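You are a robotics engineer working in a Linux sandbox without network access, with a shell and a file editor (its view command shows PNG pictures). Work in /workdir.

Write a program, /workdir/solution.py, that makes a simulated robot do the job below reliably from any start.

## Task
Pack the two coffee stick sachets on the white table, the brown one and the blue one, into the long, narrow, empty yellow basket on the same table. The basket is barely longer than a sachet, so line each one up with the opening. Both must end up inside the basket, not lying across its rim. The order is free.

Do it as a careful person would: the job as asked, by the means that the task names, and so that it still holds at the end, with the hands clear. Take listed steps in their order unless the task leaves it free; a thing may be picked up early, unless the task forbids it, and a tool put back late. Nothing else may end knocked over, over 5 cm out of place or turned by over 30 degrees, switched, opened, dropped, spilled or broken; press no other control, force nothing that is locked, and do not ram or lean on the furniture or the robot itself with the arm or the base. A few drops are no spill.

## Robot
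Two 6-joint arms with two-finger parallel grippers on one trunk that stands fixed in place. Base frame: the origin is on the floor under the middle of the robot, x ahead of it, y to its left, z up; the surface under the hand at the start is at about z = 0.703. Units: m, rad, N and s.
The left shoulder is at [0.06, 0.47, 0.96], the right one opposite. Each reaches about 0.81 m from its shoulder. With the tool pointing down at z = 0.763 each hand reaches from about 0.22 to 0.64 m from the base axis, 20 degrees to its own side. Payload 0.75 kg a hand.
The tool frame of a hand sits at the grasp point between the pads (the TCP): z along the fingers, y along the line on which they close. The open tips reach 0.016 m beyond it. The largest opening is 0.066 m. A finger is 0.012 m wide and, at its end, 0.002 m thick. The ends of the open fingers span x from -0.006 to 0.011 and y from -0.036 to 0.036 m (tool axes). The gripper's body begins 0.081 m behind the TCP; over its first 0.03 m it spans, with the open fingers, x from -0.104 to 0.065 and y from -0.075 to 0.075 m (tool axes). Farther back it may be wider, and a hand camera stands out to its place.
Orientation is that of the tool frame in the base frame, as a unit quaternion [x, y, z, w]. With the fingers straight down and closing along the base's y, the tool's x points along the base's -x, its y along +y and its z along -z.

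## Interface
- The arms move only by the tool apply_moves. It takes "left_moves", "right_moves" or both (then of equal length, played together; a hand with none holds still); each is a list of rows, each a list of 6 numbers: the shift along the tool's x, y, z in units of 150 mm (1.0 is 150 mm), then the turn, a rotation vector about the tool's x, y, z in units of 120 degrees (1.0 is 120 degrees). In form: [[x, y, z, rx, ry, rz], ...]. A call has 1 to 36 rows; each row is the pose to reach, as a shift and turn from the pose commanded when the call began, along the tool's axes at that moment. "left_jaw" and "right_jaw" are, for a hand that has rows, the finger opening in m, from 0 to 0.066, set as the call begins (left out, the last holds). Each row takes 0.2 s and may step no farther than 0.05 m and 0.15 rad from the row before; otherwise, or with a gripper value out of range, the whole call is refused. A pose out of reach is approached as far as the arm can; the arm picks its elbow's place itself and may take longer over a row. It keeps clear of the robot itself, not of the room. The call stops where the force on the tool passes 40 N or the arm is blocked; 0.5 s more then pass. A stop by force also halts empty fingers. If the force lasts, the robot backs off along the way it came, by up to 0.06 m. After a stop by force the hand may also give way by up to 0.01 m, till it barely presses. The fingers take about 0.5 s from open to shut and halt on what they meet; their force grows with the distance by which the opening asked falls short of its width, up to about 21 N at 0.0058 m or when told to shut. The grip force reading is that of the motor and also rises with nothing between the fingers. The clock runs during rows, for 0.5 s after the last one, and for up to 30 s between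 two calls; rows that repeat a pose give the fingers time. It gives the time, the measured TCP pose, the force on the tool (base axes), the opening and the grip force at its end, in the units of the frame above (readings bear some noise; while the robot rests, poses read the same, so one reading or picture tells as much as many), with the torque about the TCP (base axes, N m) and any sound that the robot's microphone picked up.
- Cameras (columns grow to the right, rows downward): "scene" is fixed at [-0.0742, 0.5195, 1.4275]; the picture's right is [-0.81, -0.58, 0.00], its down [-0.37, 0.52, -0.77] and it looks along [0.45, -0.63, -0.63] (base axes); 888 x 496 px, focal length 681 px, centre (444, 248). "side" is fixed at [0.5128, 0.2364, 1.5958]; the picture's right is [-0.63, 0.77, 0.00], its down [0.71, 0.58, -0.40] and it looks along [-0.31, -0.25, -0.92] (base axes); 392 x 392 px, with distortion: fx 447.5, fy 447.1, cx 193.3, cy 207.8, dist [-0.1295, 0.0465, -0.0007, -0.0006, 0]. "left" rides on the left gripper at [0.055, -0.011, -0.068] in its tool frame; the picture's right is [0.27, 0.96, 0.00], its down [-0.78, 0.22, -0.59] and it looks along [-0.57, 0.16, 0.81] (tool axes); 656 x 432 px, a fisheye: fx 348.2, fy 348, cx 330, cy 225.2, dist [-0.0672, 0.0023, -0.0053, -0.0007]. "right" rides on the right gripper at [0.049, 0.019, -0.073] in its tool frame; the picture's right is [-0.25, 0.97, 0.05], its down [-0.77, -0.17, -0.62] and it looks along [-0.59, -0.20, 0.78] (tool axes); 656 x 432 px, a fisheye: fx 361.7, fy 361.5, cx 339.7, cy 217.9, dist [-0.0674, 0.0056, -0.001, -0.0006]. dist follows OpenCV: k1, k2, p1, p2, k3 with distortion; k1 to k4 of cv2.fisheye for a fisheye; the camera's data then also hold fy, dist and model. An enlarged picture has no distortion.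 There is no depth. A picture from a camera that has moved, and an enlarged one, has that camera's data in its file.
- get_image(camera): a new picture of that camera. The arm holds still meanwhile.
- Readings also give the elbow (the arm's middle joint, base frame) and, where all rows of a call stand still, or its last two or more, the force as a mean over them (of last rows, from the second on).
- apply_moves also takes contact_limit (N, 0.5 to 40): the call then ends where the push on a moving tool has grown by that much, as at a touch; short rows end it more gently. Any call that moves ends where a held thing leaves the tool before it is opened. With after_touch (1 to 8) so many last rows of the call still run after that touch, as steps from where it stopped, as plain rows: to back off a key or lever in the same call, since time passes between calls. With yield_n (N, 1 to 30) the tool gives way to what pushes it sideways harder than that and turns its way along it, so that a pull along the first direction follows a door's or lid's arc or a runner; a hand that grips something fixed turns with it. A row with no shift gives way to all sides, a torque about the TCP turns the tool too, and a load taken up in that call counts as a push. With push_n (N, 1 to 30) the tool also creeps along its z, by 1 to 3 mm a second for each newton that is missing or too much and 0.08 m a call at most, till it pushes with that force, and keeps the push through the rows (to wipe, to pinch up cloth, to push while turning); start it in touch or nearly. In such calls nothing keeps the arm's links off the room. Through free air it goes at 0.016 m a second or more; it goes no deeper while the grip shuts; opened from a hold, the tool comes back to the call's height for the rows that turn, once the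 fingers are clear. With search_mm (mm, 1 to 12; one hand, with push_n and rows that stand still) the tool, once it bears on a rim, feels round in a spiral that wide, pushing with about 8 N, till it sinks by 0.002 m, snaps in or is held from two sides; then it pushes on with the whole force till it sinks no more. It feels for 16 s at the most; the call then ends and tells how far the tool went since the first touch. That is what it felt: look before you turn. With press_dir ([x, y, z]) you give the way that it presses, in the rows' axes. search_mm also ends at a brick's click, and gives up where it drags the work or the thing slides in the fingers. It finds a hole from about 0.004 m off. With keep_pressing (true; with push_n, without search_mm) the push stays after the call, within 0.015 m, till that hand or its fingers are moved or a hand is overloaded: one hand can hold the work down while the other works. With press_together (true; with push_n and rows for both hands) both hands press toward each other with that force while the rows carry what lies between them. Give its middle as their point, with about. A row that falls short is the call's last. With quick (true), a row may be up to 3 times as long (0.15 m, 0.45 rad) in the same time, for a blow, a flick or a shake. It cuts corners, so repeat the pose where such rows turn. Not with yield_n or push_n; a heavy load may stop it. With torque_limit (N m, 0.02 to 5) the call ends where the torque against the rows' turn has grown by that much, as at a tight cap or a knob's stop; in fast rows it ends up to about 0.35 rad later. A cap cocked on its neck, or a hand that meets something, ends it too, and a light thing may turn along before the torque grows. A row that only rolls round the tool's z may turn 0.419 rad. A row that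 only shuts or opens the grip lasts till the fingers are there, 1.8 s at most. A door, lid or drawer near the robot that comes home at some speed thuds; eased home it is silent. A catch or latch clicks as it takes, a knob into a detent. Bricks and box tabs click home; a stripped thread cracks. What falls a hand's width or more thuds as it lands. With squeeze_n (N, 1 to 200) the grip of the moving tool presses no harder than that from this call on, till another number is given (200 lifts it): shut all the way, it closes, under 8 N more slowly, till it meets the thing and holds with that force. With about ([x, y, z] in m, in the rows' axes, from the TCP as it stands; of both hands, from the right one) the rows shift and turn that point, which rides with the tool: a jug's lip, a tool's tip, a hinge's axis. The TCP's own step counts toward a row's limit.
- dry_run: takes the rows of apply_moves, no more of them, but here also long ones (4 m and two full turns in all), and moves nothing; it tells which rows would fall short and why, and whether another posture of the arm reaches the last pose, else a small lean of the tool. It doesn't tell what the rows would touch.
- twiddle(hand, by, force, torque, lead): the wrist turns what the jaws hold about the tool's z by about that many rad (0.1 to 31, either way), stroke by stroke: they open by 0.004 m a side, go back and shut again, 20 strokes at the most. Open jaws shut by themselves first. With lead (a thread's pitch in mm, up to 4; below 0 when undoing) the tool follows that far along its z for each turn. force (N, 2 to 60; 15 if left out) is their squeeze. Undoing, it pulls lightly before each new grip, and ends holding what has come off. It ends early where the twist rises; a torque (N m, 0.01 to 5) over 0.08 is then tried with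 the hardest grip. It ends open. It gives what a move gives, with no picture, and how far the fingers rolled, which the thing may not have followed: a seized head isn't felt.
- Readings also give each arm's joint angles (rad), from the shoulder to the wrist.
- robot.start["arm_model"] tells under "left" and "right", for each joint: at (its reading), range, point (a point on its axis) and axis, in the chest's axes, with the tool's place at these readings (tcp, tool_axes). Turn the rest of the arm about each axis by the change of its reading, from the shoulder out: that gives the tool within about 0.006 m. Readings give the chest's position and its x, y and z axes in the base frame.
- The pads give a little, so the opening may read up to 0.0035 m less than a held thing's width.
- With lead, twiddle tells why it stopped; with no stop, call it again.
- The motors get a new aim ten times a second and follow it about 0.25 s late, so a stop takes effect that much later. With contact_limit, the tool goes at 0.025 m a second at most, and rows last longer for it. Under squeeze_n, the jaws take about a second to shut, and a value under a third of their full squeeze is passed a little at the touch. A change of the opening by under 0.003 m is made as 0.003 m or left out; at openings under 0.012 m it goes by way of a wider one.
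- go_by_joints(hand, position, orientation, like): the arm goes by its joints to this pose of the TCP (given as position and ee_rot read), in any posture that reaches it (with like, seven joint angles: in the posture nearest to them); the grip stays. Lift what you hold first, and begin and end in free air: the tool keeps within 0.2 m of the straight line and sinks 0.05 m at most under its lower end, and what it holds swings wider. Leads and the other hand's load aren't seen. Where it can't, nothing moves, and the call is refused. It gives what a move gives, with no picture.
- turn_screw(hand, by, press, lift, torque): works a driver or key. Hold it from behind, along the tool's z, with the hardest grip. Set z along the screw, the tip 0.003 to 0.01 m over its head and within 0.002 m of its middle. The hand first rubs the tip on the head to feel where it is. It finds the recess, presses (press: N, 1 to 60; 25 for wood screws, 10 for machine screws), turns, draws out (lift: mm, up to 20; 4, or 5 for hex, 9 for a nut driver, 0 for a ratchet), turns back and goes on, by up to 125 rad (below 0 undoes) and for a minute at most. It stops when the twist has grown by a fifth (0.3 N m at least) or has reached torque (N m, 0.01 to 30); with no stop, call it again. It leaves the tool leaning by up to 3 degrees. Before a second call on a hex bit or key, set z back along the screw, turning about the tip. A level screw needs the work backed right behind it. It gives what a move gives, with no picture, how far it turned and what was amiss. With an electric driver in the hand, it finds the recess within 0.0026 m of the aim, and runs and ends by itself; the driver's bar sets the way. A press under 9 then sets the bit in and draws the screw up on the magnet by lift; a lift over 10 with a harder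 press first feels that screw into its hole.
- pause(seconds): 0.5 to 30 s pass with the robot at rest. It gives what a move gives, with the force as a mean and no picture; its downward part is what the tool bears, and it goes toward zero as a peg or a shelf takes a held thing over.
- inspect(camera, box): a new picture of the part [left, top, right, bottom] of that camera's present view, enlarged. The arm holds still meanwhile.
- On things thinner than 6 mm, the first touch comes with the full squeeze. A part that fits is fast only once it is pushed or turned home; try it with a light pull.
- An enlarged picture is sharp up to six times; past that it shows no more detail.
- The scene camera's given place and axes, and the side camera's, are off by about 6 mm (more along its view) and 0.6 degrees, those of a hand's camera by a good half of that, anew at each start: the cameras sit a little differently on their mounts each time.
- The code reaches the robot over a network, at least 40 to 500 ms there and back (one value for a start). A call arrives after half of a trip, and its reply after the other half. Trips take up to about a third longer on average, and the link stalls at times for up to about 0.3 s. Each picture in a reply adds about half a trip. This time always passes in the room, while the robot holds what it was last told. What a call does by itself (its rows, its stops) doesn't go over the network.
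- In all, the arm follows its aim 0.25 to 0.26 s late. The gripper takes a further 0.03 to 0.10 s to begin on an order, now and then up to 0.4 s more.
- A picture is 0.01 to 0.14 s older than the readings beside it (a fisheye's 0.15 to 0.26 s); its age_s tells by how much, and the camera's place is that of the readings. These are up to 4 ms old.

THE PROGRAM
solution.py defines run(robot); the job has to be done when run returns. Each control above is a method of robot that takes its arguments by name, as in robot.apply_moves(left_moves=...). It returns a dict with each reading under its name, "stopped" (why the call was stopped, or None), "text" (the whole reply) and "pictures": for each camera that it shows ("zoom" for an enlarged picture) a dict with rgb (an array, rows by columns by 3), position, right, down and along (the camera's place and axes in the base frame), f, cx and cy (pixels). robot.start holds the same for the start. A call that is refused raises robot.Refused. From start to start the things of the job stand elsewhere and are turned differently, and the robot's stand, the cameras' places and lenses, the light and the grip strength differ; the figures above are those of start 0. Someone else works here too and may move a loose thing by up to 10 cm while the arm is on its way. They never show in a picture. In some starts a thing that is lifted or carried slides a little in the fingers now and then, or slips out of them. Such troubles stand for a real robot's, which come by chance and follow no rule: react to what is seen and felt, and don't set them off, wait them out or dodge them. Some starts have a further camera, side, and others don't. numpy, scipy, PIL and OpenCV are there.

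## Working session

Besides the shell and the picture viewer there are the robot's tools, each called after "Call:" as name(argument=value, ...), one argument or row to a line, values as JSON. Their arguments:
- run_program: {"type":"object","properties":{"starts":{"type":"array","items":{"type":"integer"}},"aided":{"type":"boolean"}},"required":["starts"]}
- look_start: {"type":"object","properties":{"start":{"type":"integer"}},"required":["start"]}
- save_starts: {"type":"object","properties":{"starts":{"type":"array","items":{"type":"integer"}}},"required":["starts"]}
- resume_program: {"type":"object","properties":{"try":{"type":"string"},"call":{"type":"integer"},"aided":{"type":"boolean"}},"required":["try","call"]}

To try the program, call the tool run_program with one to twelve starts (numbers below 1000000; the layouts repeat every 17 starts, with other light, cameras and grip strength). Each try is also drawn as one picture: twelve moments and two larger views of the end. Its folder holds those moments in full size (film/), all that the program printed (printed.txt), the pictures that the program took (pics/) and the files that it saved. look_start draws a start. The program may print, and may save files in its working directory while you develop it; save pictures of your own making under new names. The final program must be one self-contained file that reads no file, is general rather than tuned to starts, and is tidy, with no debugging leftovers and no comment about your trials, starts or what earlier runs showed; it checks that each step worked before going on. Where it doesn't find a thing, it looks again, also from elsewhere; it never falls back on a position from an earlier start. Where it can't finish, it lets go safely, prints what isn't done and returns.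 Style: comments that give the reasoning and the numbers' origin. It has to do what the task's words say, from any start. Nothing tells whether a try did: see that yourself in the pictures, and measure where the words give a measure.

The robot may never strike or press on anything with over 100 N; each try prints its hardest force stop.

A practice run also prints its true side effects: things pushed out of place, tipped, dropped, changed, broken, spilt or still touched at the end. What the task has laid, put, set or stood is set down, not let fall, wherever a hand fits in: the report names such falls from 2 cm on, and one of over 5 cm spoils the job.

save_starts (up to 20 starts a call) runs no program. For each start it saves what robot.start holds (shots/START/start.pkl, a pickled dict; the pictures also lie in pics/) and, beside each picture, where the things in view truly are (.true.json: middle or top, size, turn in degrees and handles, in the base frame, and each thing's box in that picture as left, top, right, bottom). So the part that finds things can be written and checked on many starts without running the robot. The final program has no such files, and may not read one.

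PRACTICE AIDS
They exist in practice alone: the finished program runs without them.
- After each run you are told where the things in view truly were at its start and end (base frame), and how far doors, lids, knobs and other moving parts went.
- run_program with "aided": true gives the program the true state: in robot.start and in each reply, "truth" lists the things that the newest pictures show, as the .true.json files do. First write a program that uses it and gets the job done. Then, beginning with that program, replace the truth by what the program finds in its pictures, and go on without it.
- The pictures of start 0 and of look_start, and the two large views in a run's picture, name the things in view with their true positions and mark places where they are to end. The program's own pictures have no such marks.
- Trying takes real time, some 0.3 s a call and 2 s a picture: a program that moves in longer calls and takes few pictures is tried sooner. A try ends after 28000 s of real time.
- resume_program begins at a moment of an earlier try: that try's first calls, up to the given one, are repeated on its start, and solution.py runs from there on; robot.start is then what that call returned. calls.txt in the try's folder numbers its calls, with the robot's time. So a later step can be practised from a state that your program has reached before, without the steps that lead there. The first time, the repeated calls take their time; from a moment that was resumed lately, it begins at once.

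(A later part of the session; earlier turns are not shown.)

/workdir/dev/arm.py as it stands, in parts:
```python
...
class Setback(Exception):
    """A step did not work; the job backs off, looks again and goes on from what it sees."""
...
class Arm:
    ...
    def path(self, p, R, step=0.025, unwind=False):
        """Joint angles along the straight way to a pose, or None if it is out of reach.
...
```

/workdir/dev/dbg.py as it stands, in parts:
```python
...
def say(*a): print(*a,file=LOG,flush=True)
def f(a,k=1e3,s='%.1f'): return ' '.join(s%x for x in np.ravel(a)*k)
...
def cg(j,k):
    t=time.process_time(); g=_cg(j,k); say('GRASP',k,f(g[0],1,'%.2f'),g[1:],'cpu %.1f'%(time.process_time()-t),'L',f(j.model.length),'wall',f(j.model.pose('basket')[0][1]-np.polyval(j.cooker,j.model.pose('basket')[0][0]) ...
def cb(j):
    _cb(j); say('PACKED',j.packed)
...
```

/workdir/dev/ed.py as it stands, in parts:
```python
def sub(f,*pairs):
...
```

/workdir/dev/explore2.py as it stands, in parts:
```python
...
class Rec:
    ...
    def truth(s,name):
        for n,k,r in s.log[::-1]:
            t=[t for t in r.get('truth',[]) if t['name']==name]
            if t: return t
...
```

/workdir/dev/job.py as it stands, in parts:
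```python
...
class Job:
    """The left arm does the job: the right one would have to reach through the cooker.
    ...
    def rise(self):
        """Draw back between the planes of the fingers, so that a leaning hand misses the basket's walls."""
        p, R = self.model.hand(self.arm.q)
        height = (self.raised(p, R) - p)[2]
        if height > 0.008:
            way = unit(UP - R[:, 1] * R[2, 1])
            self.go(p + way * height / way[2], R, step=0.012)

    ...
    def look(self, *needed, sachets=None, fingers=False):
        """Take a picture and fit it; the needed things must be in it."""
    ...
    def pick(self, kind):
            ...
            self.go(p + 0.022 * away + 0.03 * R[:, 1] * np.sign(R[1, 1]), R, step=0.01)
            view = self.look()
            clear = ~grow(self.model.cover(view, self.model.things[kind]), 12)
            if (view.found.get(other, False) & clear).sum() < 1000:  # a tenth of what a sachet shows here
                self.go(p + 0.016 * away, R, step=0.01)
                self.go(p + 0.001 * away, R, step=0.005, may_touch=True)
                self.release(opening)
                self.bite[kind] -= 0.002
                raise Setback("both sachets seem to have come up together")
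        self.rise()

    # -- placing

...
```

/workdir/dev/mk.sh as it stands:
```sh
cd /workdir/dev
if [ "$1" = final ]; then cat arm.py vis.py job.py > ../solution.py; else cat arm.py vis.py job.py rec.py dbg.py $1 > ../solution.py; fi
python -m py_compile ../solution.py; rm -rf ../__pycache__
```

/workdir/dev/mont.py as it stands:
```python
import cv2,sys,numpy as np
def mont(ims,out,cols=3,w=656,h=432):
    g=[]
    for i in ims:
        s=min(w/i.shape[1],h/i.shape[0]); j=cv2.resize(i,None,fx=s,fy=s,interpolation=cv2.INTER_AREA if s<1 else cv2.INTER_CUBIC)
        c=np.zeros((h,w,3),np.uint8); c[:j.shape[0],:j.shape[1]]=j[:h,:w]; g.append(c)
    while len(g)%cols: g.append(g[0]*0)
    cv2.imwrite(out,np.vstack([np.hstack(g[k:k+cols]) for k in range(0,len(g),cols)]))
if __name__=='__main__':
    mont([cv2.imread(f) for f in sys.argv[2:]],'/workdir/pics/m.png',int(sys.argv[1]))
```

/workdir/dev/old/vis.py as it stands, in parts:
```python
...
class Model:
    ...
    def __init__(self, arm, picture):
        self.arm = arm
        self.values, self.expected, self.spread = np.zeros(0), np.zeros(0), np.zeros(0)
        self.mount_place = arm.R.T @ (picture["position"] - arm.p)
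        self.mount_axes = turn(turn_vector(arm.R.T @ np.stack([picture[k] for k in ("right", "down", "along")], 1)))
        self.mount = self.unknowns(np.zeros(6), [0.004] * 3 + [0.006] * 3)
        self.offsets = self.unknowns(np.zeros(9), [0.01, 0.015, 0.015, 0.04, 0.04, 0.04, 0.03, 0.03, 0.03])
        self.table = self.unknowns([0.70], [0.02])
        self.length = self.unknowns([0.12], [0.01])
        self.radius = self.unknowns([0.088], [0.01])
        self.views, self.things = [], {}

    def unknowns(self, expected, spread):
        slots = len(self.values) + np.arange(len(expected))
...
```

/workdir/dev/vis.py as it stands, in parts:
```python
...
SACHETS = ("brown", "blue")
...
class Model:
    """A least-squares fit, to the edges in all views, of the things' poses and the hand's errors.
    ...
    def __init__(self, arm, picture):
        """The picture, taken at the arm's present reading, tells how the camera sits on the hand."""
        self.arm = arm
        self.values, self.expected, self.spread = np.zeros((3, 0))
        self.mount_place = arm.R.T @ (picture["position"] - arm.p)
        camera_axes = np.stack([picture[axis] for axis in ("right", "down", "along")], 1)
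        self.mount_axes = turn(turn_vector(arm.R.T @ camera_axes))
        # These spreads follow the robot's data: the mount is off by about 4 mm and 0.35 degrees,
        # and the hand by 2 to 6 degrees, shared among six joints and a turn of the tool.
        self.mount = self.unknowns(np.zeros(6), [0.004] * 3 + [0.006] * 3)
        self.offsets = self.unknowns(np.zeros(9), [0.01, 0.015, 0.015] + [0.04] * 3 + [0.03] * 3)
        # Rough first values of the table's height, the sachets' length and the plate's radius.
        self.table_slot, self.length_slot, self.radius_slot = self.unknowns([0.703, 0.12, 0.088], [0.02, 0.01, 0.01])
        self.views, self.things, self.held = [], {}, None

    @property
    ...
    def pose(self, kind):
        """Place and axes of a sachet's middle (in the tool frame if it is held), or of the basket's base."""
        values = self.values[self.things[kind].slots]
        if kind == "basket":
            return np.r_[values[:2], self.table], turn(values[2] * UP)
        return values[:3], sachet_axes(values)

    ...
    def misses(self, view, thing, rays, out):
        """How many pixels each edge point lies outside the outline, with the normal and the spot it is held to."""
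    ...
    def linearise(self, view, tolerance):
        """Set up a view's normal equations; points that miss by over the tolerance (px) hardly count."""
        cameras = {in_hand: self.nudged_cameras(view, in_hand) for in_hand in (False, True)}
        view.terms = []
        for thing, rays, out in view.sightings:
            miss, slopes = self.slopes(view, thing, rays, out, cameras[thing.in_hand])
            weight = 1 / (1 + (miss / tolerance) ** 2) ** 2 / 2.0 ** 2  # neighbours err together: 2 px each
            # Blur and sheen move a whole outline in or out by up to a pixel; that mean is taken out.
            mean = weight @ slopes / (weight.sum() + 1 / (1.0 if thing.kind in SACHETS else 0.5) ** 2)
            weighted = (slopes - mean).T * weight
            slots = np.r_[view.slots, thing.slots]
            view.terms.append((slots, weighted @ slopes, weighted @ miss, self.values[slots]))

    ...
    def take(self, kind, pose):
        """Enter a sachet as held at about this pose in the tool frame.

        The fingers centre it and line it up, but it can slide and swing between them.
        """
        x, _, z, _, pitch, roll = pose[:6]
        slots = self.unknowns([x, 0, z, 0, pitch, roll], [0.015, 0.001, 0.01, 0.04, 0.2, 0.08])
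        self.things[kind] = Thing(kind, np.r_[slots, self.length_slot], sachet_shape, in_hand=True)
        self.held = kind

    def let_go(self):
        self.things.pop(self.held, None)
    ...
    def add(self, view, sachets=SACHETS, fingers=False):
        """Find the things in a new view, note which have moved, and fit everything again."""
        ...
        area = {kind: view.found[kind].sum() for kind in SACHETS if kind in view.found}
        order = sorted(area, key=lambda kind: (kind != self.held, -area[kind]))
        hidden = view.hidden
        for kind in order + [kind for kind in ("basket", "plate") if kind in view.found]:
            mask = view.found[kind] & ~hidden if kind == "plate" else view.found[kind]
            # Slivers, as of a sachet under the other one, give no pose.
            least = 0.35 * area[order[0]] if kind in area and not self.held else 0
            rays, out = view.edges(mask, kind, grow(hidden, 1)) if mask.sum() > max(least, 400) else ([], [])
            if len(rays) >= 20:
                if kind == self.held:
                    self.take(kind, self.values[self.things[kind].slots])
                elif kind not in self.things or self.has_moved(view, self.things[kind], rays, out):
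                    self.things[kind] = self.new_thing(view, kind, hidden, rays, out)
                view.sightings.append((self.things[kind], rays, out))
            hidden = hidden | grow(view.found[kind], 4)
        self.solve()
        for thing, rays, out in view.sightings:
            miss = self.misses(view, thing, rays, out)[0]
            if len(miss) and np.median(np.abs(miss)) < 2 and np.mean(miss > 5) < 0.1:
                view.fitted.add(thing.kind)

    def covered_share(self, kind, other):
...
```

```bash
cd /workdir && grep -E '^V' runs/009_start8/dbg.txt | tail -n +24 | cut -c1-200; python dev/mont.py 2 runs/009_start8/v{07,08,14,23}.jpg
```

```text
V23 c91 place fit=ba bad=pl,bl new= held -3.9 0.8 14.0 | 0.02 -0.25 -0.04 rel 2.3 -12.4 27.7 true 0.0 -12.0 29.0 tilt 18 dyaw -1 B 434 -47 709 t0
V24 c95  fit=ba,bl,pl bad= new= held -5.0 -0.1 10.0 | 0.01 -0.17 -0.02 rel -19.0 33.5 148.2 true -18.5 31.6 146.0 tilt 8 dyaw -5 B 433 -46 709 t0
V25 c97 place fit=ba,bl,pl bad= new= held -5.1 0.2 9.8 | 0.00 -0.16 -0.03 rel 23.3 -4.0 103.1 true 23.8 -3.9 100.0 tilt 22 dyaw -4 B 433 -46 709 t0
V26 c101 look_while_inserting<pla fit=ba,bl bad=pl new= held -5.1 0.3 10.3 | 0.00 -0.17 -0.04 rel -1.0 -0.6 67.6 true -1.1 -0.9 66.0 tilt 22 dyaw -4 B 433 -46 709 t0
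V27 c104 place fit=ba bad=pl,bl new= held -3.7 0.7 14.1 | 0.02 -0.26 -0.06 rel 2.7 -13.0 26.2 true 0.1 -12.0 28.0 tilt 18 dyaw -1 B 433 -46 709 t0
V28 c108  fit=ba,bl,pl bad= new= held -5.0 -0.2 9.4 | 0.00 -0.16 -0.01 rel -17.4 29.6 149.5 true -16.8 28.4 145.0 tilt 8 dyaw -4 B 433 -45 709 t0
V29 c110 place fit=ba,bl,pl bad= new= held -5.0 0.1 9.9 | 0.00 -0.16 -0.02 rel 21.9 -1.8 100.6 true 22.9 -1.8 97.0 tilt 19 dyaw -3 B 433 -45 709 t0
V30 c114 look_while_inserting<pla fit=ba,bl bad=pl new= held -5.0 0.3 10.4 | 0.00 -0.17 -0.03 rel 0.3 -1.4 64.6 true -0.2 -2.0 63.0 tilt 22 dyaw -3 B 433 -45 709 t0
V31 c117 look_while_inserting<pla fit=ba,bl bad=pl new= held -4.9 0.3 10.4 | 0.00 -0.17 -0.03 rel -1.8 0.9 66.3 true -2.0 0.2 64.0 tilt 22 dyaw -3 B 433 -45 709 t0
V32 c120 place fit=ba bad=pl,bl new= held -3.8 0.6 13.4 | 0.02 -0.25 -0.05 rel 2.4 -15.3 28.5 true -0.2 -15.0 30.0 tilt 18 dyaw -1 B 433 -45 709 t0
V33 c124  fit=ba,bl,pl bad= new= held -4.9 -0.1 9.7 | 0.00 -0.16 -0.01 rel -17.5 32.1 151.1 true -17.7 30.4 147.0 tilt 8 dyaw -4 B 433 -45 709 t0
V34 c126 place fit=ba,bl bad=pl new= held -5.0 0.2 9.9 | 0.00 -0.16 -0.01 rel 21.7 -0.4 93.8 true 22.0 -0.7 90.0 tilt 21 dyaw -3 B 433 -45 709 t0
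V35 c130 look_while_inserting<pla fit=ba,bl bad=pl new= held -4.9 0.3 10.4 | 0.00 -0.18 -0.02 rel -0.1 -1.0 65.8 true -0.1 -1.0 64.0 tilt 21 dyaw -3 B 433 -45 709 t0
V36 c133 look_while_inserting<pla fit=ba,bl bad=pl new= held -4.9 0.2 10.2 | 0.00 -0.17 -0.03 rel -0.2 0.3 67.4 true 0.0 0.0 65.0 tilt 22 dyaw -3 B 433 -45 709 t0
V37 c136 place fit=ba bad=pl,bl new= held -3.7 0.7 13.9 | 0.02 -0.25 -0.04 rel 2.2 -14.2 27.1 true 0.0 -13.0 29.0 tilt 18 dyaw -1 B 433 -45 709 t0
V38 c140  fit=ba,bl,pl bad= new= held -4.9 -0.2 9.5 | 0.00 -0.16 -0.01 rel -18.2 31.0 151.3 true -17.8 29.4 147.0 tilt 8 dyaw -3 B 433 -45 709 t0
V39 c142 place fit=ba,bl bad=pl new= held -5.0 0.2 9.9 | 0.00 -0.16 -0.02 rel 21.1 -1.3 95.5 true 20.9 -1.6 92.0 tilt 21 dyaw -3 B 433 -45 709 t0
V40 c146 look_while_inserting<pla fit=ba,bl bad=pl new= held -4.9 0.2 10.2 | 0.00 -0.17 -0.02 rel 0.3 0.1 69.0 true 0.0 0.0 67.0 tilt 22 dyaw -3 B 433 -45 709 t0
V41 c150 look_while_inserting<pla fit=ba,bl bad=pl new= held -4.9 0.2 10.2 | 0.00 -0.17 -0.03 rel 0.3 -0.5 67.4 true 0.9 -1.1 66.0 tilt 22 dyaw -3 B 432 -45 709 t0
V42 c154 look_while_inserting<pla fit=ba,bl bad=pl new= held -4.4 0.2 10.3 | 0.00 -0.18 -0.03 rel -1.7 1.2 63.7 true -1.9 1.1 62.0 tilt 21 dyaw -3 B 432 -45 709 t0
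V43 c157 place fit=ba bad=pl,bl new= held -3.7 0.5 13.4 | 0.02 -0.26 -0.04 rel 3.0 -15.8 31.8 true 0.9 -15.1 33.0 tilt 19 dyaw -1 B 432 -45 709 t0
V44 c161  fit=ba,bl,pl bad= new= held -4.9 -0.2 9.6 | 0.00 -0.16 0.01 rel -17.9 29.7 150.8 true -17.0 28.3 148.0 tilt 8 dyaw -4 B 432 -45 709 t0
V45 c163 place fit=ba,bl,pl bad= new= held -5.0 0.1 9.8 | 0.00 -0.16 -0.03 rel 20.6 0.7 100.4 true 21.1 0.4 98.0 tilt 19 dyaw -2 B 432 -45 709 t0
V46 c167 look_while_inserting<pla fit=ba,bl bad=pl new= held -4.9 0.2 10.3 | 0.00 -0.17 -0.02 rel 0.3 0.2 66.1 true 1.0 -0.1 64.0 tilt 22 dyaw -3 B 432 -45 709 t0
V47 c169 look_while_inserting<pla fit=ba,bl bad=pl new= held -4.8 0.2 10.3 | 0.00 -0.17 -0.01 rel -1.7 1.0 65.9 true -1.0 0.1 64.0 tilt 22 dyaw -3 B 432 -45 709 t0
V48 c172 place fit=ba bad=pl,bl new= held -3.5 0.7 13.6 | 0.02 -0.26 -0.04 rel 4.1 -14.7 27.9 true 2.0 -14.2 29.0 tilt 18 dyaw 0 B 432 -45 709 t0
V49 c176  fit=ba,bl,pl bad= new= held -4.8 -0.2 9.6 | 0.00 -0.16 0.01 rel -16.6 31.0 150.4 true -16.8 30.3 147.0 tilt 8 dyaw -3 B 432 -45 709 t0
V50 c178 place fit=ba,bl,pl bad= new= held -5.0 0.0 9.7 | -0.00 -0.16 -0.03 rel 20.8 0.2 98.7 true 21.1 0.5 96.0 tilt 19 dyaw -2 B 432 -45 709 t0
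V51 c182 look_while_inserting<pla fit=ba,bl bad=pl new= held -4.9 0.2 10.3 | 0.00 -0.17 -0.02 rel -0.2 -0.7 65.8 true -0.1 -1.0 64.0 tilt 22 dyaw -3 B 432 -45 709 t0
V52 c185 place fit=ba bad=pl,bl new= held -3.8 0.7 14.2 | 0.02 -0.24 -0.05 rel 1.3 -14.2 28.0 true -0.9 -13.0 29.0 tilt 18 dyaw -1 B 432 -45 709 t0
V53 c189  fit=ba,bl,pl bad= new= held -4.8 -0.2 9.5 | 0.00 -0.16 -0.02 rel -18.4 31.5 152.0 true -17.9 30.4 147.0 tilt 8 dyaw -4 B 431 -44 709 t0
V54 c191 place fit=ba,bl bad=pl new= held -5.0 0.1 9.9 | -0.00 -0.16 -0.02 rel 21.8 1.0 91.2 true 22.1 0.4 89.0 tilt 21 dyaw -3 B 431 -44 709 t0
V55 c195 look_while_inserting<pla fit=ba,bl bad=pl new= held -4.9 0.2 10.3 | 0.00 -0.17 -0.04 rel -0.5 -0.3 66.9 true -0.1 -1.0 65.0 tilt 21 dyaw -4 B 431 -44 709 t0
V56 c198 place fit=ba bad=pl,bl new= held -3.6 0.6 13.4 | 0.02 -0.26 -0.05 rel 2.8 -14.2 29.5 true 1.0 -14.1 30.0 tilt 18 dyaw 0 B 430 -44 709 t0
V57 c202  fit=ba,bl,pl bad= new= held -4.8 -0.2 9.5 | 0.00 -0.16 -0.03 rel -18.2 31.4 151.9 true -16.9 30.3 148.0 tilt 8 dyaw -3 B 430 -44 709 t0
V58 c204 place fit=ba,bl bad=pl new= held -5.0 0.1 9.9 | -0.00 -0.16 -0.03 rel 19.8 2.9 93.1 true 20.2 1.6 91.0 tilt 20 dyaw -2 B 430 -44 709 t0
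V59 c208 look_while_inserting<pla fit=ba,bl bad=pl new= held -4.8 0.2 10.2 | 0.00 -0.17 -0.04 rel -1.0 -0.9 67.0 true -1.1 -1.9 65.0 tilt 21 dyaw -3 B 430 -44 709 t0
V60 c211 place fit=ba bad=pl,bl new= held -3.5 0.6 13.5 | 0.02 -0.26 -0.03 rel 4.2 -15.7 28.9 true 1.9 -15.2 30.0 tilt 18 dyaw 0 B 430 -44 709 t0
V61 c215  fit=ba,bl,pl bad= new= held -4.7 -0.2 9.4 | 0.00 -0.16 0.01 rel -18.3 29.4 152.9 true -18.1 28.3 149.0 tilt 8 dyaw -3 B 431 -44 709 t0
V62 c217 place fit=ba,bl,pl bad= new= held -4.9 0.1 9.8 | -0.00 -0.16 -0.01 rel 21.8 -0.5 98.6 true 22.0 -0.5 96.0 tilt 19 dyaw -2 B 431 -44 709 t0
V63 c221 look_while_inserting<pla fit=ba,bl bad=pl new= held -4.8 0.2 10.2 | 0.00 -0.17 -0.02 rel -0.6 0.5 66.8 true -1.0 0.1 65.0 tilt 22 dyaw -3 B 431 -44 709 t0
V64 c224 place fit=ba bad=pl,bl new= held -3.6 0.6 13.5 | 0.02 -0.26 -0.04 rel 2.4 -12.1 27.0 true 0.2 -11.0 28.0 tilt 18 dyaw 0 B 430 -44 709 t0
V65 c228  fit=ba,bl,pl bad= new= held -4.7 -0.2 9.5 | 0.00 -0.17 -0.02 rel -20.0 34.0 147.9 true -17.9 31.3 144.0 tilt 8 dyaw -3 B 429 -43 709 t0
V66 c230 place fit=ba,bl,pl bad= new= held -4.9 0.0 9.6 | -0.00 -0.16 -0.02 rel 23.3 -3.4 103.0 true 24.8 -3.7 99.0 tilt 19 dyaw -2 B 429 -43 709 t0
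V67 c234 look_while_inserting<pla fit=ba,bl bad=pl new= held -4.3 0.2 10.2 | 0.00 -0.18 -0.03 rel -0.3 -0.3 62.8 true -0.1 -1.0 61.0 tilt 17 dyaw -2 B 429 -43 709 t0
V68 c236 look_while_inserting<pla fit=ba,bl bad=pl new= held -4.6 0.2 10.3 | 0.00 -0.18 -0.03 rel -1.7 -1.0 65.8 true -2.1 -0.9 64.0 tilt 18 dyaw -2 B 429 -43 709 t0
V69 c239 place fit=ba bad=pl,bl new= held -3.6 0.7 13.4 | 0.02 -0.25 -0.05 rel 2.8 -7.2 23.2 true 0.5 -7.1 24.0 tilt 12 dyaw 1 B 427 -42 709 t0
V70 c243  fit=ba,bl,pl bad= new= held -4.6 -0.3 9.3 | 0.00 -0.16 -0.02 rel -19.2 30.3 155.9 true -16.2 28.1 150.0 tilt 9 dyaw -3 B 427 -41 709 t0
V71 c245 place fit=ba,bl bad=pl new= held -4.8 -0.0 9.6 | -0.00 -0.16 -0.03 rel 21.8 0.1 87.7 true 22.9 -1.5 86.0 tilt 16 dyaw -1 B 427 -41 709 t0
V72 c249 look_while_inserting<pla fit=ba,bl bad=pl new=ba held -4.5 0.1 9.9 | 0.00 -0.18 -0.04 rel -0.6 -2.8 65.8 true -1.1 -3.0 64.0 tilt 17 dyaw -2 B 427 -41 709 t0
V73 c252 place fit=ba,pl bad=bl new= held -3.8 0.7 13.1 | 0.01 -0.24 -0.02 rel 0.8 -7.8 27.0 true -0.2 -7.0 28.0 tilt 12 dyaw -1 B 426 -41 709 t0
V74 c256  fit=ba,bl,pl bad= new= held -4.8 -0.2 9.5 | 0.00 -0.16 0.02 rel -20.6 30.6 149.8 true -20.4 30.4 148.0 tilt 8 dyaw 0 B 426 -41 709 t0
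V75 c258 place fit=ba,bl,pl bad= new= held -4.7 0.0 9.7 | -0.00 -0.17 -0.01 rel 23.0 0.1 98.6 true 23.0 0.5 97.0 tilt 17 dyaw -2 B 426 -41 709 t0
V76 c262 look_while_inserting<pla fit=ba,bl bad=pl new= held -4.4 0.2 10.1 | 0.00 -0.18 -0.01 rel -1.4 -0.2 65.4 true -1.0 0.0 64.0 tilt 18 dyaw -2 B 426 -41 709 t0
V77 c265 place fit=ba,pl bad=bl new= held -3.7 0.6 12.8 | 0.01 -0.25 -0.03 rel 1.7 -11.0 29.0 true 0.8 -10.0 30.0 tilt 13 dyaw 0 B 425 -41 709 t0
```

View /workdir/pics/m.png

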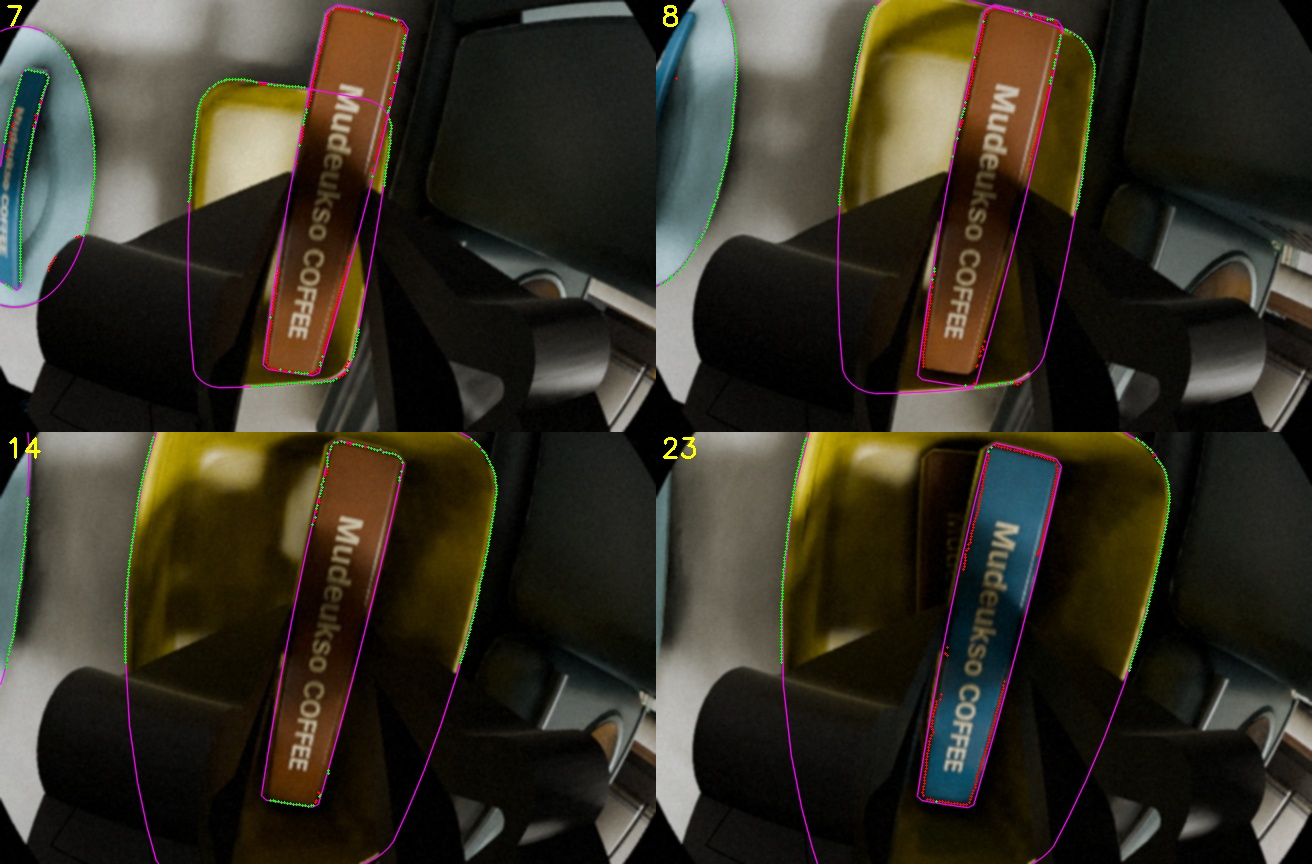

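```bash
cd /workdir && cat dev/data.py dev/off.py dev/t6.py dev/t7.py; python - <<'E'
import pickle
for s in (1,8):
  L=pickle.load(open(f'runs/009_start{s}/log.pkl','rb'))
  for t in L[0][2]['truth']:
    if 'cook' in t['name'] or 'basket' in t['name'] or 'fry' in t['name']: print(t)
E
```

```text
import pickle,glob,numpy as np,cv2,sys,re
sys.path.insert(0,'/workdir/dev')
from mont import mont
np.set_printoptions(precision=3, suppress=True, linewidth=220)
RUNS=sorted(glob.glob('/workdir/runs/003_*')+glob.glob('/workdir/runs/006_*'),key=lambda s:int(s.split('start')[1]))
def views(run,cam='left'):
    L=pickle.load(open(run+'/log.pkl','rb')); out=[]; last=L[0][2]
    for n,k,r in L[1:]:
        if 'left_position' in r: last=r
        if cam in r.get('pictures',{}): out.append((r['pictures'][cam],last,r.get('truth')))
    return L[0][2],out
from data import *
import types
G=types.ModuleType('G'); exec(open('/workdir/dev/arm.py').read()+open('/workdir/dev/vis.py').read(),G.__dict__)
class Fake:
    def __init__(s,st): s.start=st
def draw(m,v,k=1):
    im=cv2.resize(np.clip(v.image,0,255).astype(np.uint8)[...,::-1],None,fx=k,fy=k,interpolation=cv2.INTER_CUBIC)
    for th,rays,out in v.sightings:
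        P=m.seen_from(v,th); a,b,_=G.outline(P)
        B=np.vstack([np.linspace(x,y,8) for x,y in zip(P[a],P[b])])
        cv2.polylines(im,[np.round(((v.pixels(B)+.5)*k-.5)*16).astype(np.int32)],True,(255,0,255),1,cv2.LINE_AA,4)
        miss=m.misses(v,th,rays,out)[0]
        for p,e in zip(v.pixels(rays),miss): cv2.circle(im,tuple(np.round((p+.5)*k-.5).astype(int).tolist()),1,(0,255,0) if abs(e)<1.5 else (0,0,255),-1)
    return im
def tr(T,n): return [t for t in T if t['name']==n]
def build(run,order=(0,3,4,1,2,5,6,7),cls=None):
    st,V=views(run); arm=G.Arm(Fake(st),'left'); m=(cls or G.Model)(arm,st['pictures']['left']); m.st=st; m.ren=[]
    if hasattr(m,'setup'): m.setup()
    w=G.table_white(V[0][0]['rgb']); T0=None
    for i in order:
        p,rd,T=V[i]; arm.read(rd); v=G.View(p,arm.q,arm.opening,w); v.T=T; ren=[]
        old=dict(m.things); m.add(v,fingers=i in(3,4)); m.ren+=['%d%s'%(i,k[:2]) for k in old if old[k] is not m.things[k]]+['%d!%s'%(i,t.kind[:2]) for t,_,_ in v.sightings if t.kind not in v.fitted]
    return m
from data import *
out=pickle.load(open('/tmp/lab.pkl','rb')); P={}
for n,im,M in out:
    c=P.setdefault(n,np.zeros((300,400,3),np.float32))
    for k,ch in (('plate',1),('blue',0),('table',2)):
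        x=im[M[k]]
        if len(x): np.add.at(c[...,ch],(np.clip(260-2*(x[:,2]-x[:,0]),0,299).astype(int),np.clip(x.mean(1)*1.5,0,399).astype(int)),5 if k=='blue' else 1)
ims=[]
for n,c in P.items():
    c=np.clip(np.log1p(c)*70,0,255).astype(np.uint8); c[...,2]|=c[...,0]//2
    for t in (0.15,0.022): cv2.line(c,(0,int(260-2*t*60)),(382,int(260-2*t*825)),(255,255,255),1)
    cv2.putText(c,n,(5,20),0,.6,(255,255,255)); ims.append(c)
mont(ims,'/workdir/pics/m.png',5,360,270)
from off import *
from multiprocessing import Pool
def one(run):
    m=build(run,(0,3,4,1,2,5,6)); T=m.views[-1].T+m.st['truth']; b=np.array(tr(T,'yellow basket')[0]['centre']); c=tr(T,'green noodle cooker')[0]; p=tr(T,'blue plate')[0]
    off=m.values[m.things['plate'].slots][:2]-p['centre'][:2]
    X,Y=np.meshgrid(b[0]+off[0]+np.arange(0.13,-0.07,-0.001),b[1]+off[1]-np.arange(0,0.16,0.001),indexing='ij'); P=np.stack([X,Y,0*X+m.table],-1).reshape(-1,3)
    ims=[]
    for v in (m.views[0],m.views[-1]):
        pl,ax=m.camera(v); u=v.pixels((P-pl)@ax).reshape(*X.shape,2).astype(np.float32)
        l=cv2.remap(v.light*~v.hidden,u,None,1); im=cv2.cvtColor(np.clip(255*l**0.7,0,255).astype(np.uint8),8); im[l<0.2,0]+=80
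        ww=c['centre'][1]+c['size'][0]/2+(X[:,0]-off[0]-c['centre'][0])*np.radians(c['yaw']+90)
        im[np.arange(0,len(X),3),np.clip((b[1]-ww[::3])*1000,0,159).astype(int)]=(0,0,255); ims.append(im)
    return np.hstack(ims)
with Pool(2) as P: mont(P.map(one,RUNS),'/workdir/pics/m.png',5,330,205)
{'name': 'yellow basket', 'centre': [0.375, 0.01, 0.733], 'size': [0.136, 0.079, 0.063], 'yaw': -171.0, 'tilt': 0, 'foot_top_z': [0.701, 0.764]}
{'name': 'green noodle cooker cook key', 'centre': [0.476, -0.097, 0.961], 'handles': [[0.476, -0.097, 0.963]], 'moves': 'slides', 'axis': [0.0, 0.0, -1.0], 'now': -0.0, 'shut_open': [0.0, 0.003]}
{'name': 'green noodle cooker water key', 'centre': [0.482, -0.152, 0.961], 'handles': [[0.482, -0.152, 0.963]], 'moves': 'slides', 'axis': [0.0, 0.0, -1.0], 'now': -0.0, 'shut_open': [0.0, 0.003]}
{'name': 'green noodle cooker stop key', 'centre': [0.488, -0.207, 0.961], 'handles': [[0.488, -0.207, 0.963]], 'moves': 'slides', 'axis': [0.0, 0.0, -1.0], 'now': -0.0, 'shut_open': [0.0, 0.003]}
{'name': 'green noodle cooker', 'centre': [0.502, -0.15, 0.829], 'size': [0.214, 0.406, 0.257], 'yaw': -84.0, 'tilt': 0, 'foot_top_z': [0.701, 0.958]}
{'name': 'green noodle cooker tank', 'centre': [0.647, -0.134, 0.849], 'size': [0.094, 0.094, 0.235], 'yaw': -84.0, 'tilt': 0, 'foot_top_z': [0.731, 0.966]}
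{'name': 'yellow basket', 'centre': [0.435, -0.047, 0.739], 'size': [0.132, 0.076, 0.061], 'yaw': 5.0, 'tilt': 0, 'foot_top_z': [0.709, 0.77]}
{'name': 'green noodle cooker cook key', 'centre': [0.452, -0.167, 0.969], 'handles': [[0.452, -0.167, 0.971]], 'moves': 'slides', 'axis': [0.0, 0.0, -1.0], 'now': -0.0, 'shut_open': [0.0, 0.003]}
{'name': 'green noodle cooker water key', 'centre': [0.45, -0.222, 0.969], 'handles': [[0.45, -0.222, 0.971]], 'moves': 'slides', 'axis': [0.0, 0.0, -1.0], 'now': -0.0, 'shut_open': [0.0, 0.003]}
{'name': 'green noodle cooker stop key', 'centre': [0.448, -0.277, 0.969], 'handles': [[0.448, -0.277, 0.971]], 'moves': 'slides', 'axis': [0.0, 0.0, -1.0], 'now': -0.0, 'shut_open': [0.0, 0.003]}
{'name': 'green noodle cooker', 'centre': [0.47, -0.223, 0.837], 'size': [0.214, 0.406, 0.257], 'yaw': -92.0, 'tilt': 0, 'foot_top_z': [0.709, 0.965]}
{'name': 'green noodle cooker tank', 'centre': [0.616, -0.229, 0.856], 'size': [0.094, 0.094, 0.235], 'yaw': -92.0, 'tilt': 0, 'foot_top_z': [0.739, 0.974]}
```

```bash
cd /workdir && cat dev/ed.py && python - <<'E'
import sys; sys.path.insert(0,'dev')
from ed import sub
sub('vis.py',
'''        self.views, self.things, self.held = [], {}, None
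''','''        self.views, self.things = [], {}
        self.held, self.hold_known = None, False  # which sachet is in the fingers, and whether it is measured
''',
'''            weight = 1 / (1 + (miss / tolerance) ** 2) ** 2 / 2.0 ** 2  # neighbours err together: 2 px each
''','''            # Neighbours err together, so each counts as 2 px off. A held sachet is so near that
            # its bevels, which mirror what is behind them, make its edges three times as vague.
            vague = 3.0 if thing.in_hand and thing.kind in SACHETS else 1.0
            weight = 1 / (1 + (miss / tolerance / vague) ** 2) ** 2 / (2.0 * vague) ** 2
''',
'''[0.015, 0.001, 0.01, 0.04, 0.2, 0.08])''','''[0.006, 0.001, 0.003, 0.04, 0.1, 0.08])''',
'''        self.held = kind

''','''        self.held, self.hold_known = kind, False

    def has_slid(self, view, rays, out):
        """Whether an end or side of the held sachet is off by 1 mm (4 px) more than its bevel can hide."""
        miss = self.misses(view, self.things[self.held], rays, out)[0]
        return np.sum((miss > 4) | (miss < -10)) > 8

''',
'''            if len(rays) >= 20:
                if kind == self.held:
''','''            if len(rays) >= 20 and kind == self.held and self.hold_known and not self.has_slid(view, rays, out):
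                view.fitted.add(kind)  # in the basket it looks narrower, so a new fit would only be worse
            elif len(rays) >= 20:
                if kind == self.held:
''',
'''            if len(miss) and np.median(np.abs(miss)) < 2 and np.mean(miss > 5) < 0.1:
                view.fitted.add(thing.kind)
''','''            if len(miss) and np.median(np.abs(miss)) < (5 if thing.in_hand else 2) and np.mean(miss > 5) < 0.1:
                view.fitted.add(thing.kind)
        self.hold_known = self.held in view.fitted
''')
sub('job.py',
'''                raise Setback("both sachets seem to have come up together")
        self.rise()
''','''                raise Setback("both sachets seem to have come up together")
        self.rise()
        self.look(kind)  # against the light plate its seat in the fingers shows best
''')
sub('dbg.py',
'''def cb(j):''','''_hs=Model.has_slid
def hs(m,v,rays,out):
    r=_hs(m,v,rays,out); miss=m.misses(v,m.things[m.held],rays,out)[0]; s=np.sort(miss); v.note=' slid=%d[%.0f %.0f]'%(r,s[8],s[-9]); v.extra=[] if r else [(m.things[m.held],rays,out)]; return r
Model.has_slid=hs
def wall(j):
    b=j.model.pose('basket')[0]; o='wall %.0f'%(1e3*(b[1]-np.polyval(j.cooker,b[0]))); B=REC[0].truth('yellow basket'); c=REC[0].truth('green noodle cooker')
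    if B and c: B=B[0]['centre']; c=c[0]; o+='/%.0f'%(1e3*(B[1]-c['centre'][1]-c['size'][0]/2-(B[0]-c['centre'][0])*np.radians(c['yaw']+90)))
    return o
_pr=Job.plan_release
def pr(j,*a):
    r=_pr(j,*a)
    if sys._getframe(1).f_code.co_name=='place': say('   plan',r and '%.2f %.0f'%(r[0],1e3*(r[1]-j.model.table)),wall(j))
    return r
Job.plan_release=pr
def cb(j):''',
"""'wall',f(j.model.pose('basket')[0][1]-np.polyval(j.cooker,j.model.pose('basket')[0][0])))""","wall(j))",
"in v.sightings:","in v.sightings+getattr(v,'extra',[]):",
"    say(o)\n","    say(o+getattr(v,'note',''))\n")
E
sh dev/mk.sh
```

```text
def sub(f,*pairs):
    f='/workdir/dev/'+f; s=open(f).read()
    for a,b in zip(pairs[::2],pairs[1::2]):
        if isinstance(a,tuple):
            i=s.index(a[0]); j=s.index(a[1],i) if a[1] else len(s); s=s[:i]+b+s[j:]
        else:
            assert s.count(a)==1,(s.count(a),a); s=s.replace(a,b)
    open(f,'w').write(s)
```

Call:
run_program(
  starts=[1,0,5,11],
  aided=true,
)

```text
start 1: the program ran to its end; ended at 121 s after 90 calls; force stops 0; side effects: none; picture: runs/010_start1/film.png
truly, at the start (base frame, m): coffee stick middle [0.42, 0.222, 0.721], turned 96.0 degrees; yellow basket middle [0.375, 0.01, 0.733], turned -171.0 degrees; coffee stick middle [0.427, 0.168, 0.721], turned 96.0 degrees; green noodle cooker cook key middle [0.476, -0.097, 0.961], slid to -0.0 (shut 0.0, open 0.003); green noodle cooker water key middle [0.482, -0.152, 0.961], slid to -0.0 (shut 0.0, open 0.003); green noodle cooker stop key middle [0.488, -0.207, 0.961], slid to -0.0 (shut 0.0, open 0.003); green noodle cooker middle [0.502, -0.15, 0.829], turned -84.0 degrees; blue plate middle [0.424, 0.195, 0.711], turned -174.0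 degrees; green noodle cooker tank middle [0.647, -0.134, 0.849], turned -84.0 degrees; bowl lid carton middle [0.7, 0.186, 1.073], turned -174.0 degrees; bag with spare napkins middle [0.661, 0.175, 1.277]; napkin box middle [0.709, 0.187, 0.837], turned -174.0 degrees
truly, at the end (base frame, m): coffee stick middle [0.377, -0.013, 0.709], turned 97.0 degrees; yellow basket middle [0.374, 0.01, 0.733], turned -171.0 degrees; coffee stick middle [0.373, 0.01, 0.714], turned 97.0 degrees; blue plate middle [0.423, 0.196, 0.711], turned -174.0 degrees; green noodle cooker stop key middle [0.488, -0.207, 0.961], slid to -0.0 (shut 0.0, open 0.003); green noodle cooker water key middle [0.482, -0.152, 0.961], slid to -0.0 (shut 0.0, open 0.003); green noodle cooker cook key middle [0.476, -0.097, 0.961], slid to -0.0 (shut 0.0, open 0.003); bowl lid carton middle [0.7, 0.186, 1.073], turned -174.0 degrees; napkin box middle [0.709, 0.187, 0.837], turned -174.0 degrees; kettle switch middle [0.539, -0.432, 0.975], turned to 0.0 degrees (shut 0.0, open 14.0); green noodle cooker middle [0.502, -0.15, 0.829], turned -84.0 degrees; black tea box middle [0.52, -0.53, 0.95], turned -160.0 degrees
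truly, parts that move: green noodle cooker cook key slides from 0 (shut) to 3 (open) mm: -0 at the start, -0 to -0 on the way, -0 at the end; green noodle cooker water key slides from 0 (shut) to 3 (open) mm: -0 at the start, -0 to -0 on the way, -0 at the end; green noodle cooker stop key slides from 0 (shut) to 3 (open) mm: -0 at the start, -0 to -0 on the way, -0 at the end; kettle switch turns from 0 (shut) to 14 (open) degrees: 0 at the start, 0 to 0 on the way, 0 at the end
Both sachets lie in the basket.

start 0: the program ran to its end; ended at 133 s after 89 calls; force stops 0; side effects: none; picture: runs/010_start0/film.png
truly, at the start (base frame, m): coffee stick middle [0.383, 0.123, 0.721], turned -80.0 degrees; yellow basket middle [0.366, -0.005, 0.731], turned -25.0 degrees; coffee stick middle [0.386, 0.151, 0.717], turned 148.0 degrees; green noodle cooker cook key middle [0.406, -0.132, 0.963], slid to -0.0 (shut 0.0, open 0.003); green noodle cooker water key middle [0.407, -0.187, 0.963], slid to -0.0 (shut 0.0, open 0.003); green noodle cooker stop key middle [0.408, -0.242, 0.963], slid to -0.0 (shut 0.0, open 0.003); green noodle cooker middle [0.427, -0.187, 0.831], turned -89.0 degrees; blue plate middle [0.388, 0.141, 0.712], turned -161.0 degrees; green noodle cooker tank middle [0.573, -0.184, 0.85], turned -89.0 degrees; bowl lid carton middle [0.654, 0.13, 1.075], turned -179.0 degrees; napkin box middle [0.664, 0.13, 0.843], turned -179.0 degrees; blackout curtain middle [0.364, 0.663, 1.229], its own corners [[0.804, 0.669, 0.052], [-0.042, 0.656, 0.047], [-0.08, 0.655, 2.413], [0.767, 0.671, 2.419]], 1% lying open; paper cup carton middle [0.721, -0.189, 0.944], turned -89.0 degrees; bulk barley tea box middle [0.38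, 0.408, 0.562], turned -81.0 degrees; bag with spare napkins middle [0.615, 0.123, 1.273]; green noodle cooker cord middle [0.707, -0.055, 0.716]
truly, at the end (base frame, m): coffee stick middle [0.361, -0.011, 0.71], turned -115.0 degrees; yellow basket middle [0.365, -0.003, 0.731], turned -26.0 degrees; coffee stick middle [0.363, -0.008, 0.718], turned 62.0 degrees; green noodle cooker stop key middle [0.408, -0.242, 0.963], slid to -0.0 (shut 0.0, open 0.003); green noodle cooker water key middle [0.407, -0.187, 0.963], slid to -0.0 (shut 0.0, open 0.003); green noodle cooker cook key middle [0.406, -0.132, 0.963], slid to -0.0 (shut 0.0, open 0.003); blue plate middle [0.388, 0.141, 0.712], turned -162.0 degrees; bowl lid carton middle [0.654, 0.13, 1.075], turned -179.0 degrees; kettle switch middle [0.439, -0.471, 0.977], turned to 0.0 degrees (shut 0.0, open 14.0); napkin box middle [0.664, 0.13, 0.843], turned -179.0 degrees; green noodle cooker middle [0.427, -0.187, 0.831], turned -89.0 degrees; electric kettle middle [0.515, -0.449, 1.03], turned -164.0 degrees; kettle lid middle [0.536, -0.444, 1.108], turned to -0.0 degrees (shut 0.0, open 82.0); black tea box middle [0.406, -0.555, 0.953], turned -179.0 degrees; bag with spare napkins middle [0.615, 0.123, 1.273]; kettle base middle [0.539, -0.442, 0.95], turned -164.0 degrees
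truly, parts that move: green noodle cooker cook key slides from 0 (shut) to 3 (open) mm: -0 at the start, -0 to -0 on the way, -0 at the end; green noodle cooker water key slides from 0 (shut) to 3 (open) mm: -0 at the start, -0 to -0 on the way, -0 at the end; green noodle cooker stop key slides from 0 (shut) to 3 (open) mm: -0 at the start, -0 to -0 on the way, -0 at the end; kettle switch turns from 0 (shut) to 14 (open) degrees: 0 at the start, 0 to 0 on the way, 0 at the end; kettle lid turns from 0 (shut) to 82 (open) degrees: -0 at the start, -0 to -0 on the way, -0 at the end
Both sachets lie in the basket.

start 5: the program ran to its end; ended at 238 s after 185 calls; force stops 0; side effects: none; picture: runs/010_start5/film.png
truly, at the start (base frame, m): coffee stick middle [0.382, 0.171, 0.722], turned -109.0 degrees; yellow basket middle [0.365, -0.003, 0.731], turned 177.0 degrees; coffee stick middle [0.385, 0.191, 0.717], turned -113.0 degrees; green noodle cooker cook key middle [0.436, -0.132, 0.963], slid to -0.0 (shut 0.0, open 0.003); green noodle cooker water key middle [0.437, -0.187, 0.963], slid to -0.0 (shut 0.0, open 0.003); green noodle cooker stop key middle [0.439, -0.242, 0.963], slid to -0.0 (shut 0.0, open 0.003); green noodle cooker middle [0.457, -0.187, 0.831], turned -88.0 degrees; blue plate middle [0.383, 0.183, 0.713], turned 162.0 degrees; green noodle cooker tank middle [0.603, -0.183, 0.85], turned -88.0 degrees; bowl lid carton middle [0.681, 0.132, 1.113], turned -178.0 degrees; napkin box middle [0.692, 0.132, 0.858], turned -178.0 degrees; blackout curtain middle [0.387, 0.663, 1.229], its own corners [[0.826, 0.672, 0.052], [-0.019, 0.652, 0.047], [-0.057, 0.651, 2.413], [0.79, 0.674, 2.419]], 1% lying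 open; bag with spare napkins middle [0.642, 0.123, 1.317]; paper cup carton middle [0.751, -0.186, 0.941], turned -88.0 degrees
truly, at the end (base frame, m): coffee stick middle [0.361, -0.003, 0.71], turned -96.0 degrees; yellow basket middle [0.36, 0.005, 0.731], turned 175.0 degrees; coffee stick middle [0.359, -0.002, 0.718], turned -95.0 degrees; green noodle cooker stop key middle [0.439, -0.242, 0.963], slid to -0.0 (shut 0.0, open 0.003); green noodle cooker water key middle [0.437, -0.187, 0.963], slid to -0.0 (shut 0.0, open 0.003); blue plate middle [0.382, 0.183, 0.713], turned 162.0 degrees; green noodle cooker cook key middle [0.436, -0.132, 0.963], slid to -0.0 (shut 0.0, open 0.003); kettle switch middle [0.472, -0.471, 0.977], turned to 0.0 degrees (shut 0.0, open 14.0); bowl lid carton middle [0.681, 0.132, 1.113], turned -178.0 degrees; napkin box middle [0.692, 0.132, 0.858], turned -178.0 degrees; green noodle cooker middle [0.457, -0.187, 0.831], turned -88.0 degrees; electric kettle middle [0.547, -0.448, 1.03], turned -163.0 degrees; kettle lid middle [0.569, -0.443, 1.108], turned to -0.0 degrees (shut 0.0, open 82.0); black tea box middle [0.469, -0.572, 0.953], turned -163.0 degrees; kettle base middle [0.572, -0.441, 0.95], turned -163.0 degrees
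truly, parts that move: green noodle cooker cook key slides from 0 (shut) to 3 (open) mm: -0 at the start, -0 to -0 on the way, -0 at the end; green noodle cooker water key slides from 0 (shut) to 3 (open) mm: -0 at the start, -0 to -0 on the way, -0 at the end; green noodle cooker stop key slides from 0 (shut) to 3 (open) mm: -0 at the start, -0 to -0 on the way, -0 at the end; kettle switch turns from 0 (shut) to 14 (open) degrees: 0 at the start, 0 to 0 on the way, 0 at the end; kettle lid turns from 0 (shut) to 82 (open) degrees: -0 at the start, -0 to -0 on the way, -0 at the end
Trying again: no clear sight of the brown sachet.
Trying again: no clear sight of the brown sachet.
Trying again: no clear sight of the brown sachet.
Trying again: no clear sight of the brown sachet.
Trying again: no clear sight of the brown sachet.
Trying again: no clear sight of the brown sachet.
Trying again: no clear sight of the brown sachet.
Trying again: a move was stopped (stopped in row 4 (left hand): the held thing left the tool; the commanded pose is now the measured one).
Both sachets lie in the basket.

start 11: the program ran to its end; ended at 132 s after 90 calls; force stops 0; side effects: none; picture: runs/010_start11/film.png
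truly, at the start (base frame, m): coffee stick middle [0.41, 0.177, 0.717], turned 100.0 degrees; yellow basket middle [0.388, -0.008, 0.723], turned 160.0 degrees; coffee stick middle [0.41, 0.178, 0.71], turned -83.0 degrees; green noodle cooker cook key middle [0.405, -0.133, 0.954], slid to -0.0 (shut 0.0, open 0.003); green noodle cooker water key middle [0.4, -0.188, 0.954], slid to -0.0 (shut 0.0, open 0.003); green noodle cooker stop key middle [0.395, -0.243, 0.954], slid to -0.0 (shut 0.0, open 0.003); green noodle cooker middle [0.42, -0.19, 0.822], turned -95.0 degrees; blue plate middle [0.411, 0.17, 0.704], turned -173.0 degrees; green noodle cooker tank middle [0.566, -0.203, 0.842], turned -95.0 degrees; bowl lid carton middle [0.679, 0.101, 1.088], turned 175.0 degrees; napkin box middle [0.689, 0.1, 0.84], turned 175.0 degrees; bag with spare napkins middle [0.639, 0.098, 1.294]; paper cup carton middle [0.712, -0.223, 0.944], turned -95.0 degrees; kettle switch middle [0.402, -0.474, 0.968], turned to 0.0 degrees (shut 0.0, open 14.0); electric kettle middle [0.479, -0.46, 1.021], turned -170.0 degrees; kettle base middle [0.504, -0.456, 0.942], turned -170.0 degrees
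truly, at the end (base frame, m): coffee stick middle [0.39, -0.012, 0.702], turned 72.0 degrees; yellow basket middle [0.391, -0.007, 0.723], turned 159.0 degrees; coffee stick middle [0.389, -0.017, 0.71], turned -111.0 degrees; green noodle cooker stop key middle [0.395, -0.243, 0.954], slid to -0.0 (shut 0.0, open 0.003); green noodle cooker water key middle [0.4, -0.188, 0.954], slid to -0.0 (shut 0.0, open 0.003); green noodle cooker cook key middle [0.405, -0.133, 0.954], slid to -0.0 (shut 0.0, open 0.003); blue plate middle [0.41, 0.171, 0.704], turned -173.0 degrees; kettle switch middle [0.402, -0.474, 0.968], turned to 0.0 degrees (shut 0.0, open 14.0); kettle lid middle [0.501, -0.457, 1.1], turned to -0.0 degrees (shut 0.0, open 82.0); electric kettle middle [0.479, -0.46, 1.021], turned -170.0 degrees; bowl lid carton middle [0.679, 0.101, 1.088], turned 175.0 degrees; green noodle cooker middle [0.42, -0.19, 0.822], turned -95.0 degrees; black tea box middle [0.382, -0.568, 0.944], turned 158.0 degrees; kettle base middle [0.504, -0.456, 0.942], turned -170.0 degrees; napkin box middle [0.689, 0.1, 0.84], turned 175.0 degrees; green noodle cooker tank middle [0.566, -0.203, 0.842], turned -95.0 degrees
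truly, parts that move: green noodle cooker cook key slides from 0 (shut) to 3 (open) mm: -0 at the start, -0 to -0 on the way, -0 at the end; green noodle cooker water key slides from 0 (shut) to 3 (open) mm: -0 at the start, -0 to -0 on the way, -0 at the end; green noodle cooker stop key slides from 0 (shut) to 3 (open) mm: -0 at the start, -0 to -0 on the way, -0 at the end; kettle switch turns from 0 (shut) to 14 (open) degrees: 0 at the start, 0 to 0 on the way, 0 at the end; kettle lid turns from 0 (shut) to 82 (open) degrees: -0 at the start, -0 to -0 on the way, -0 at the end
Both sachets lie in the basket.
```

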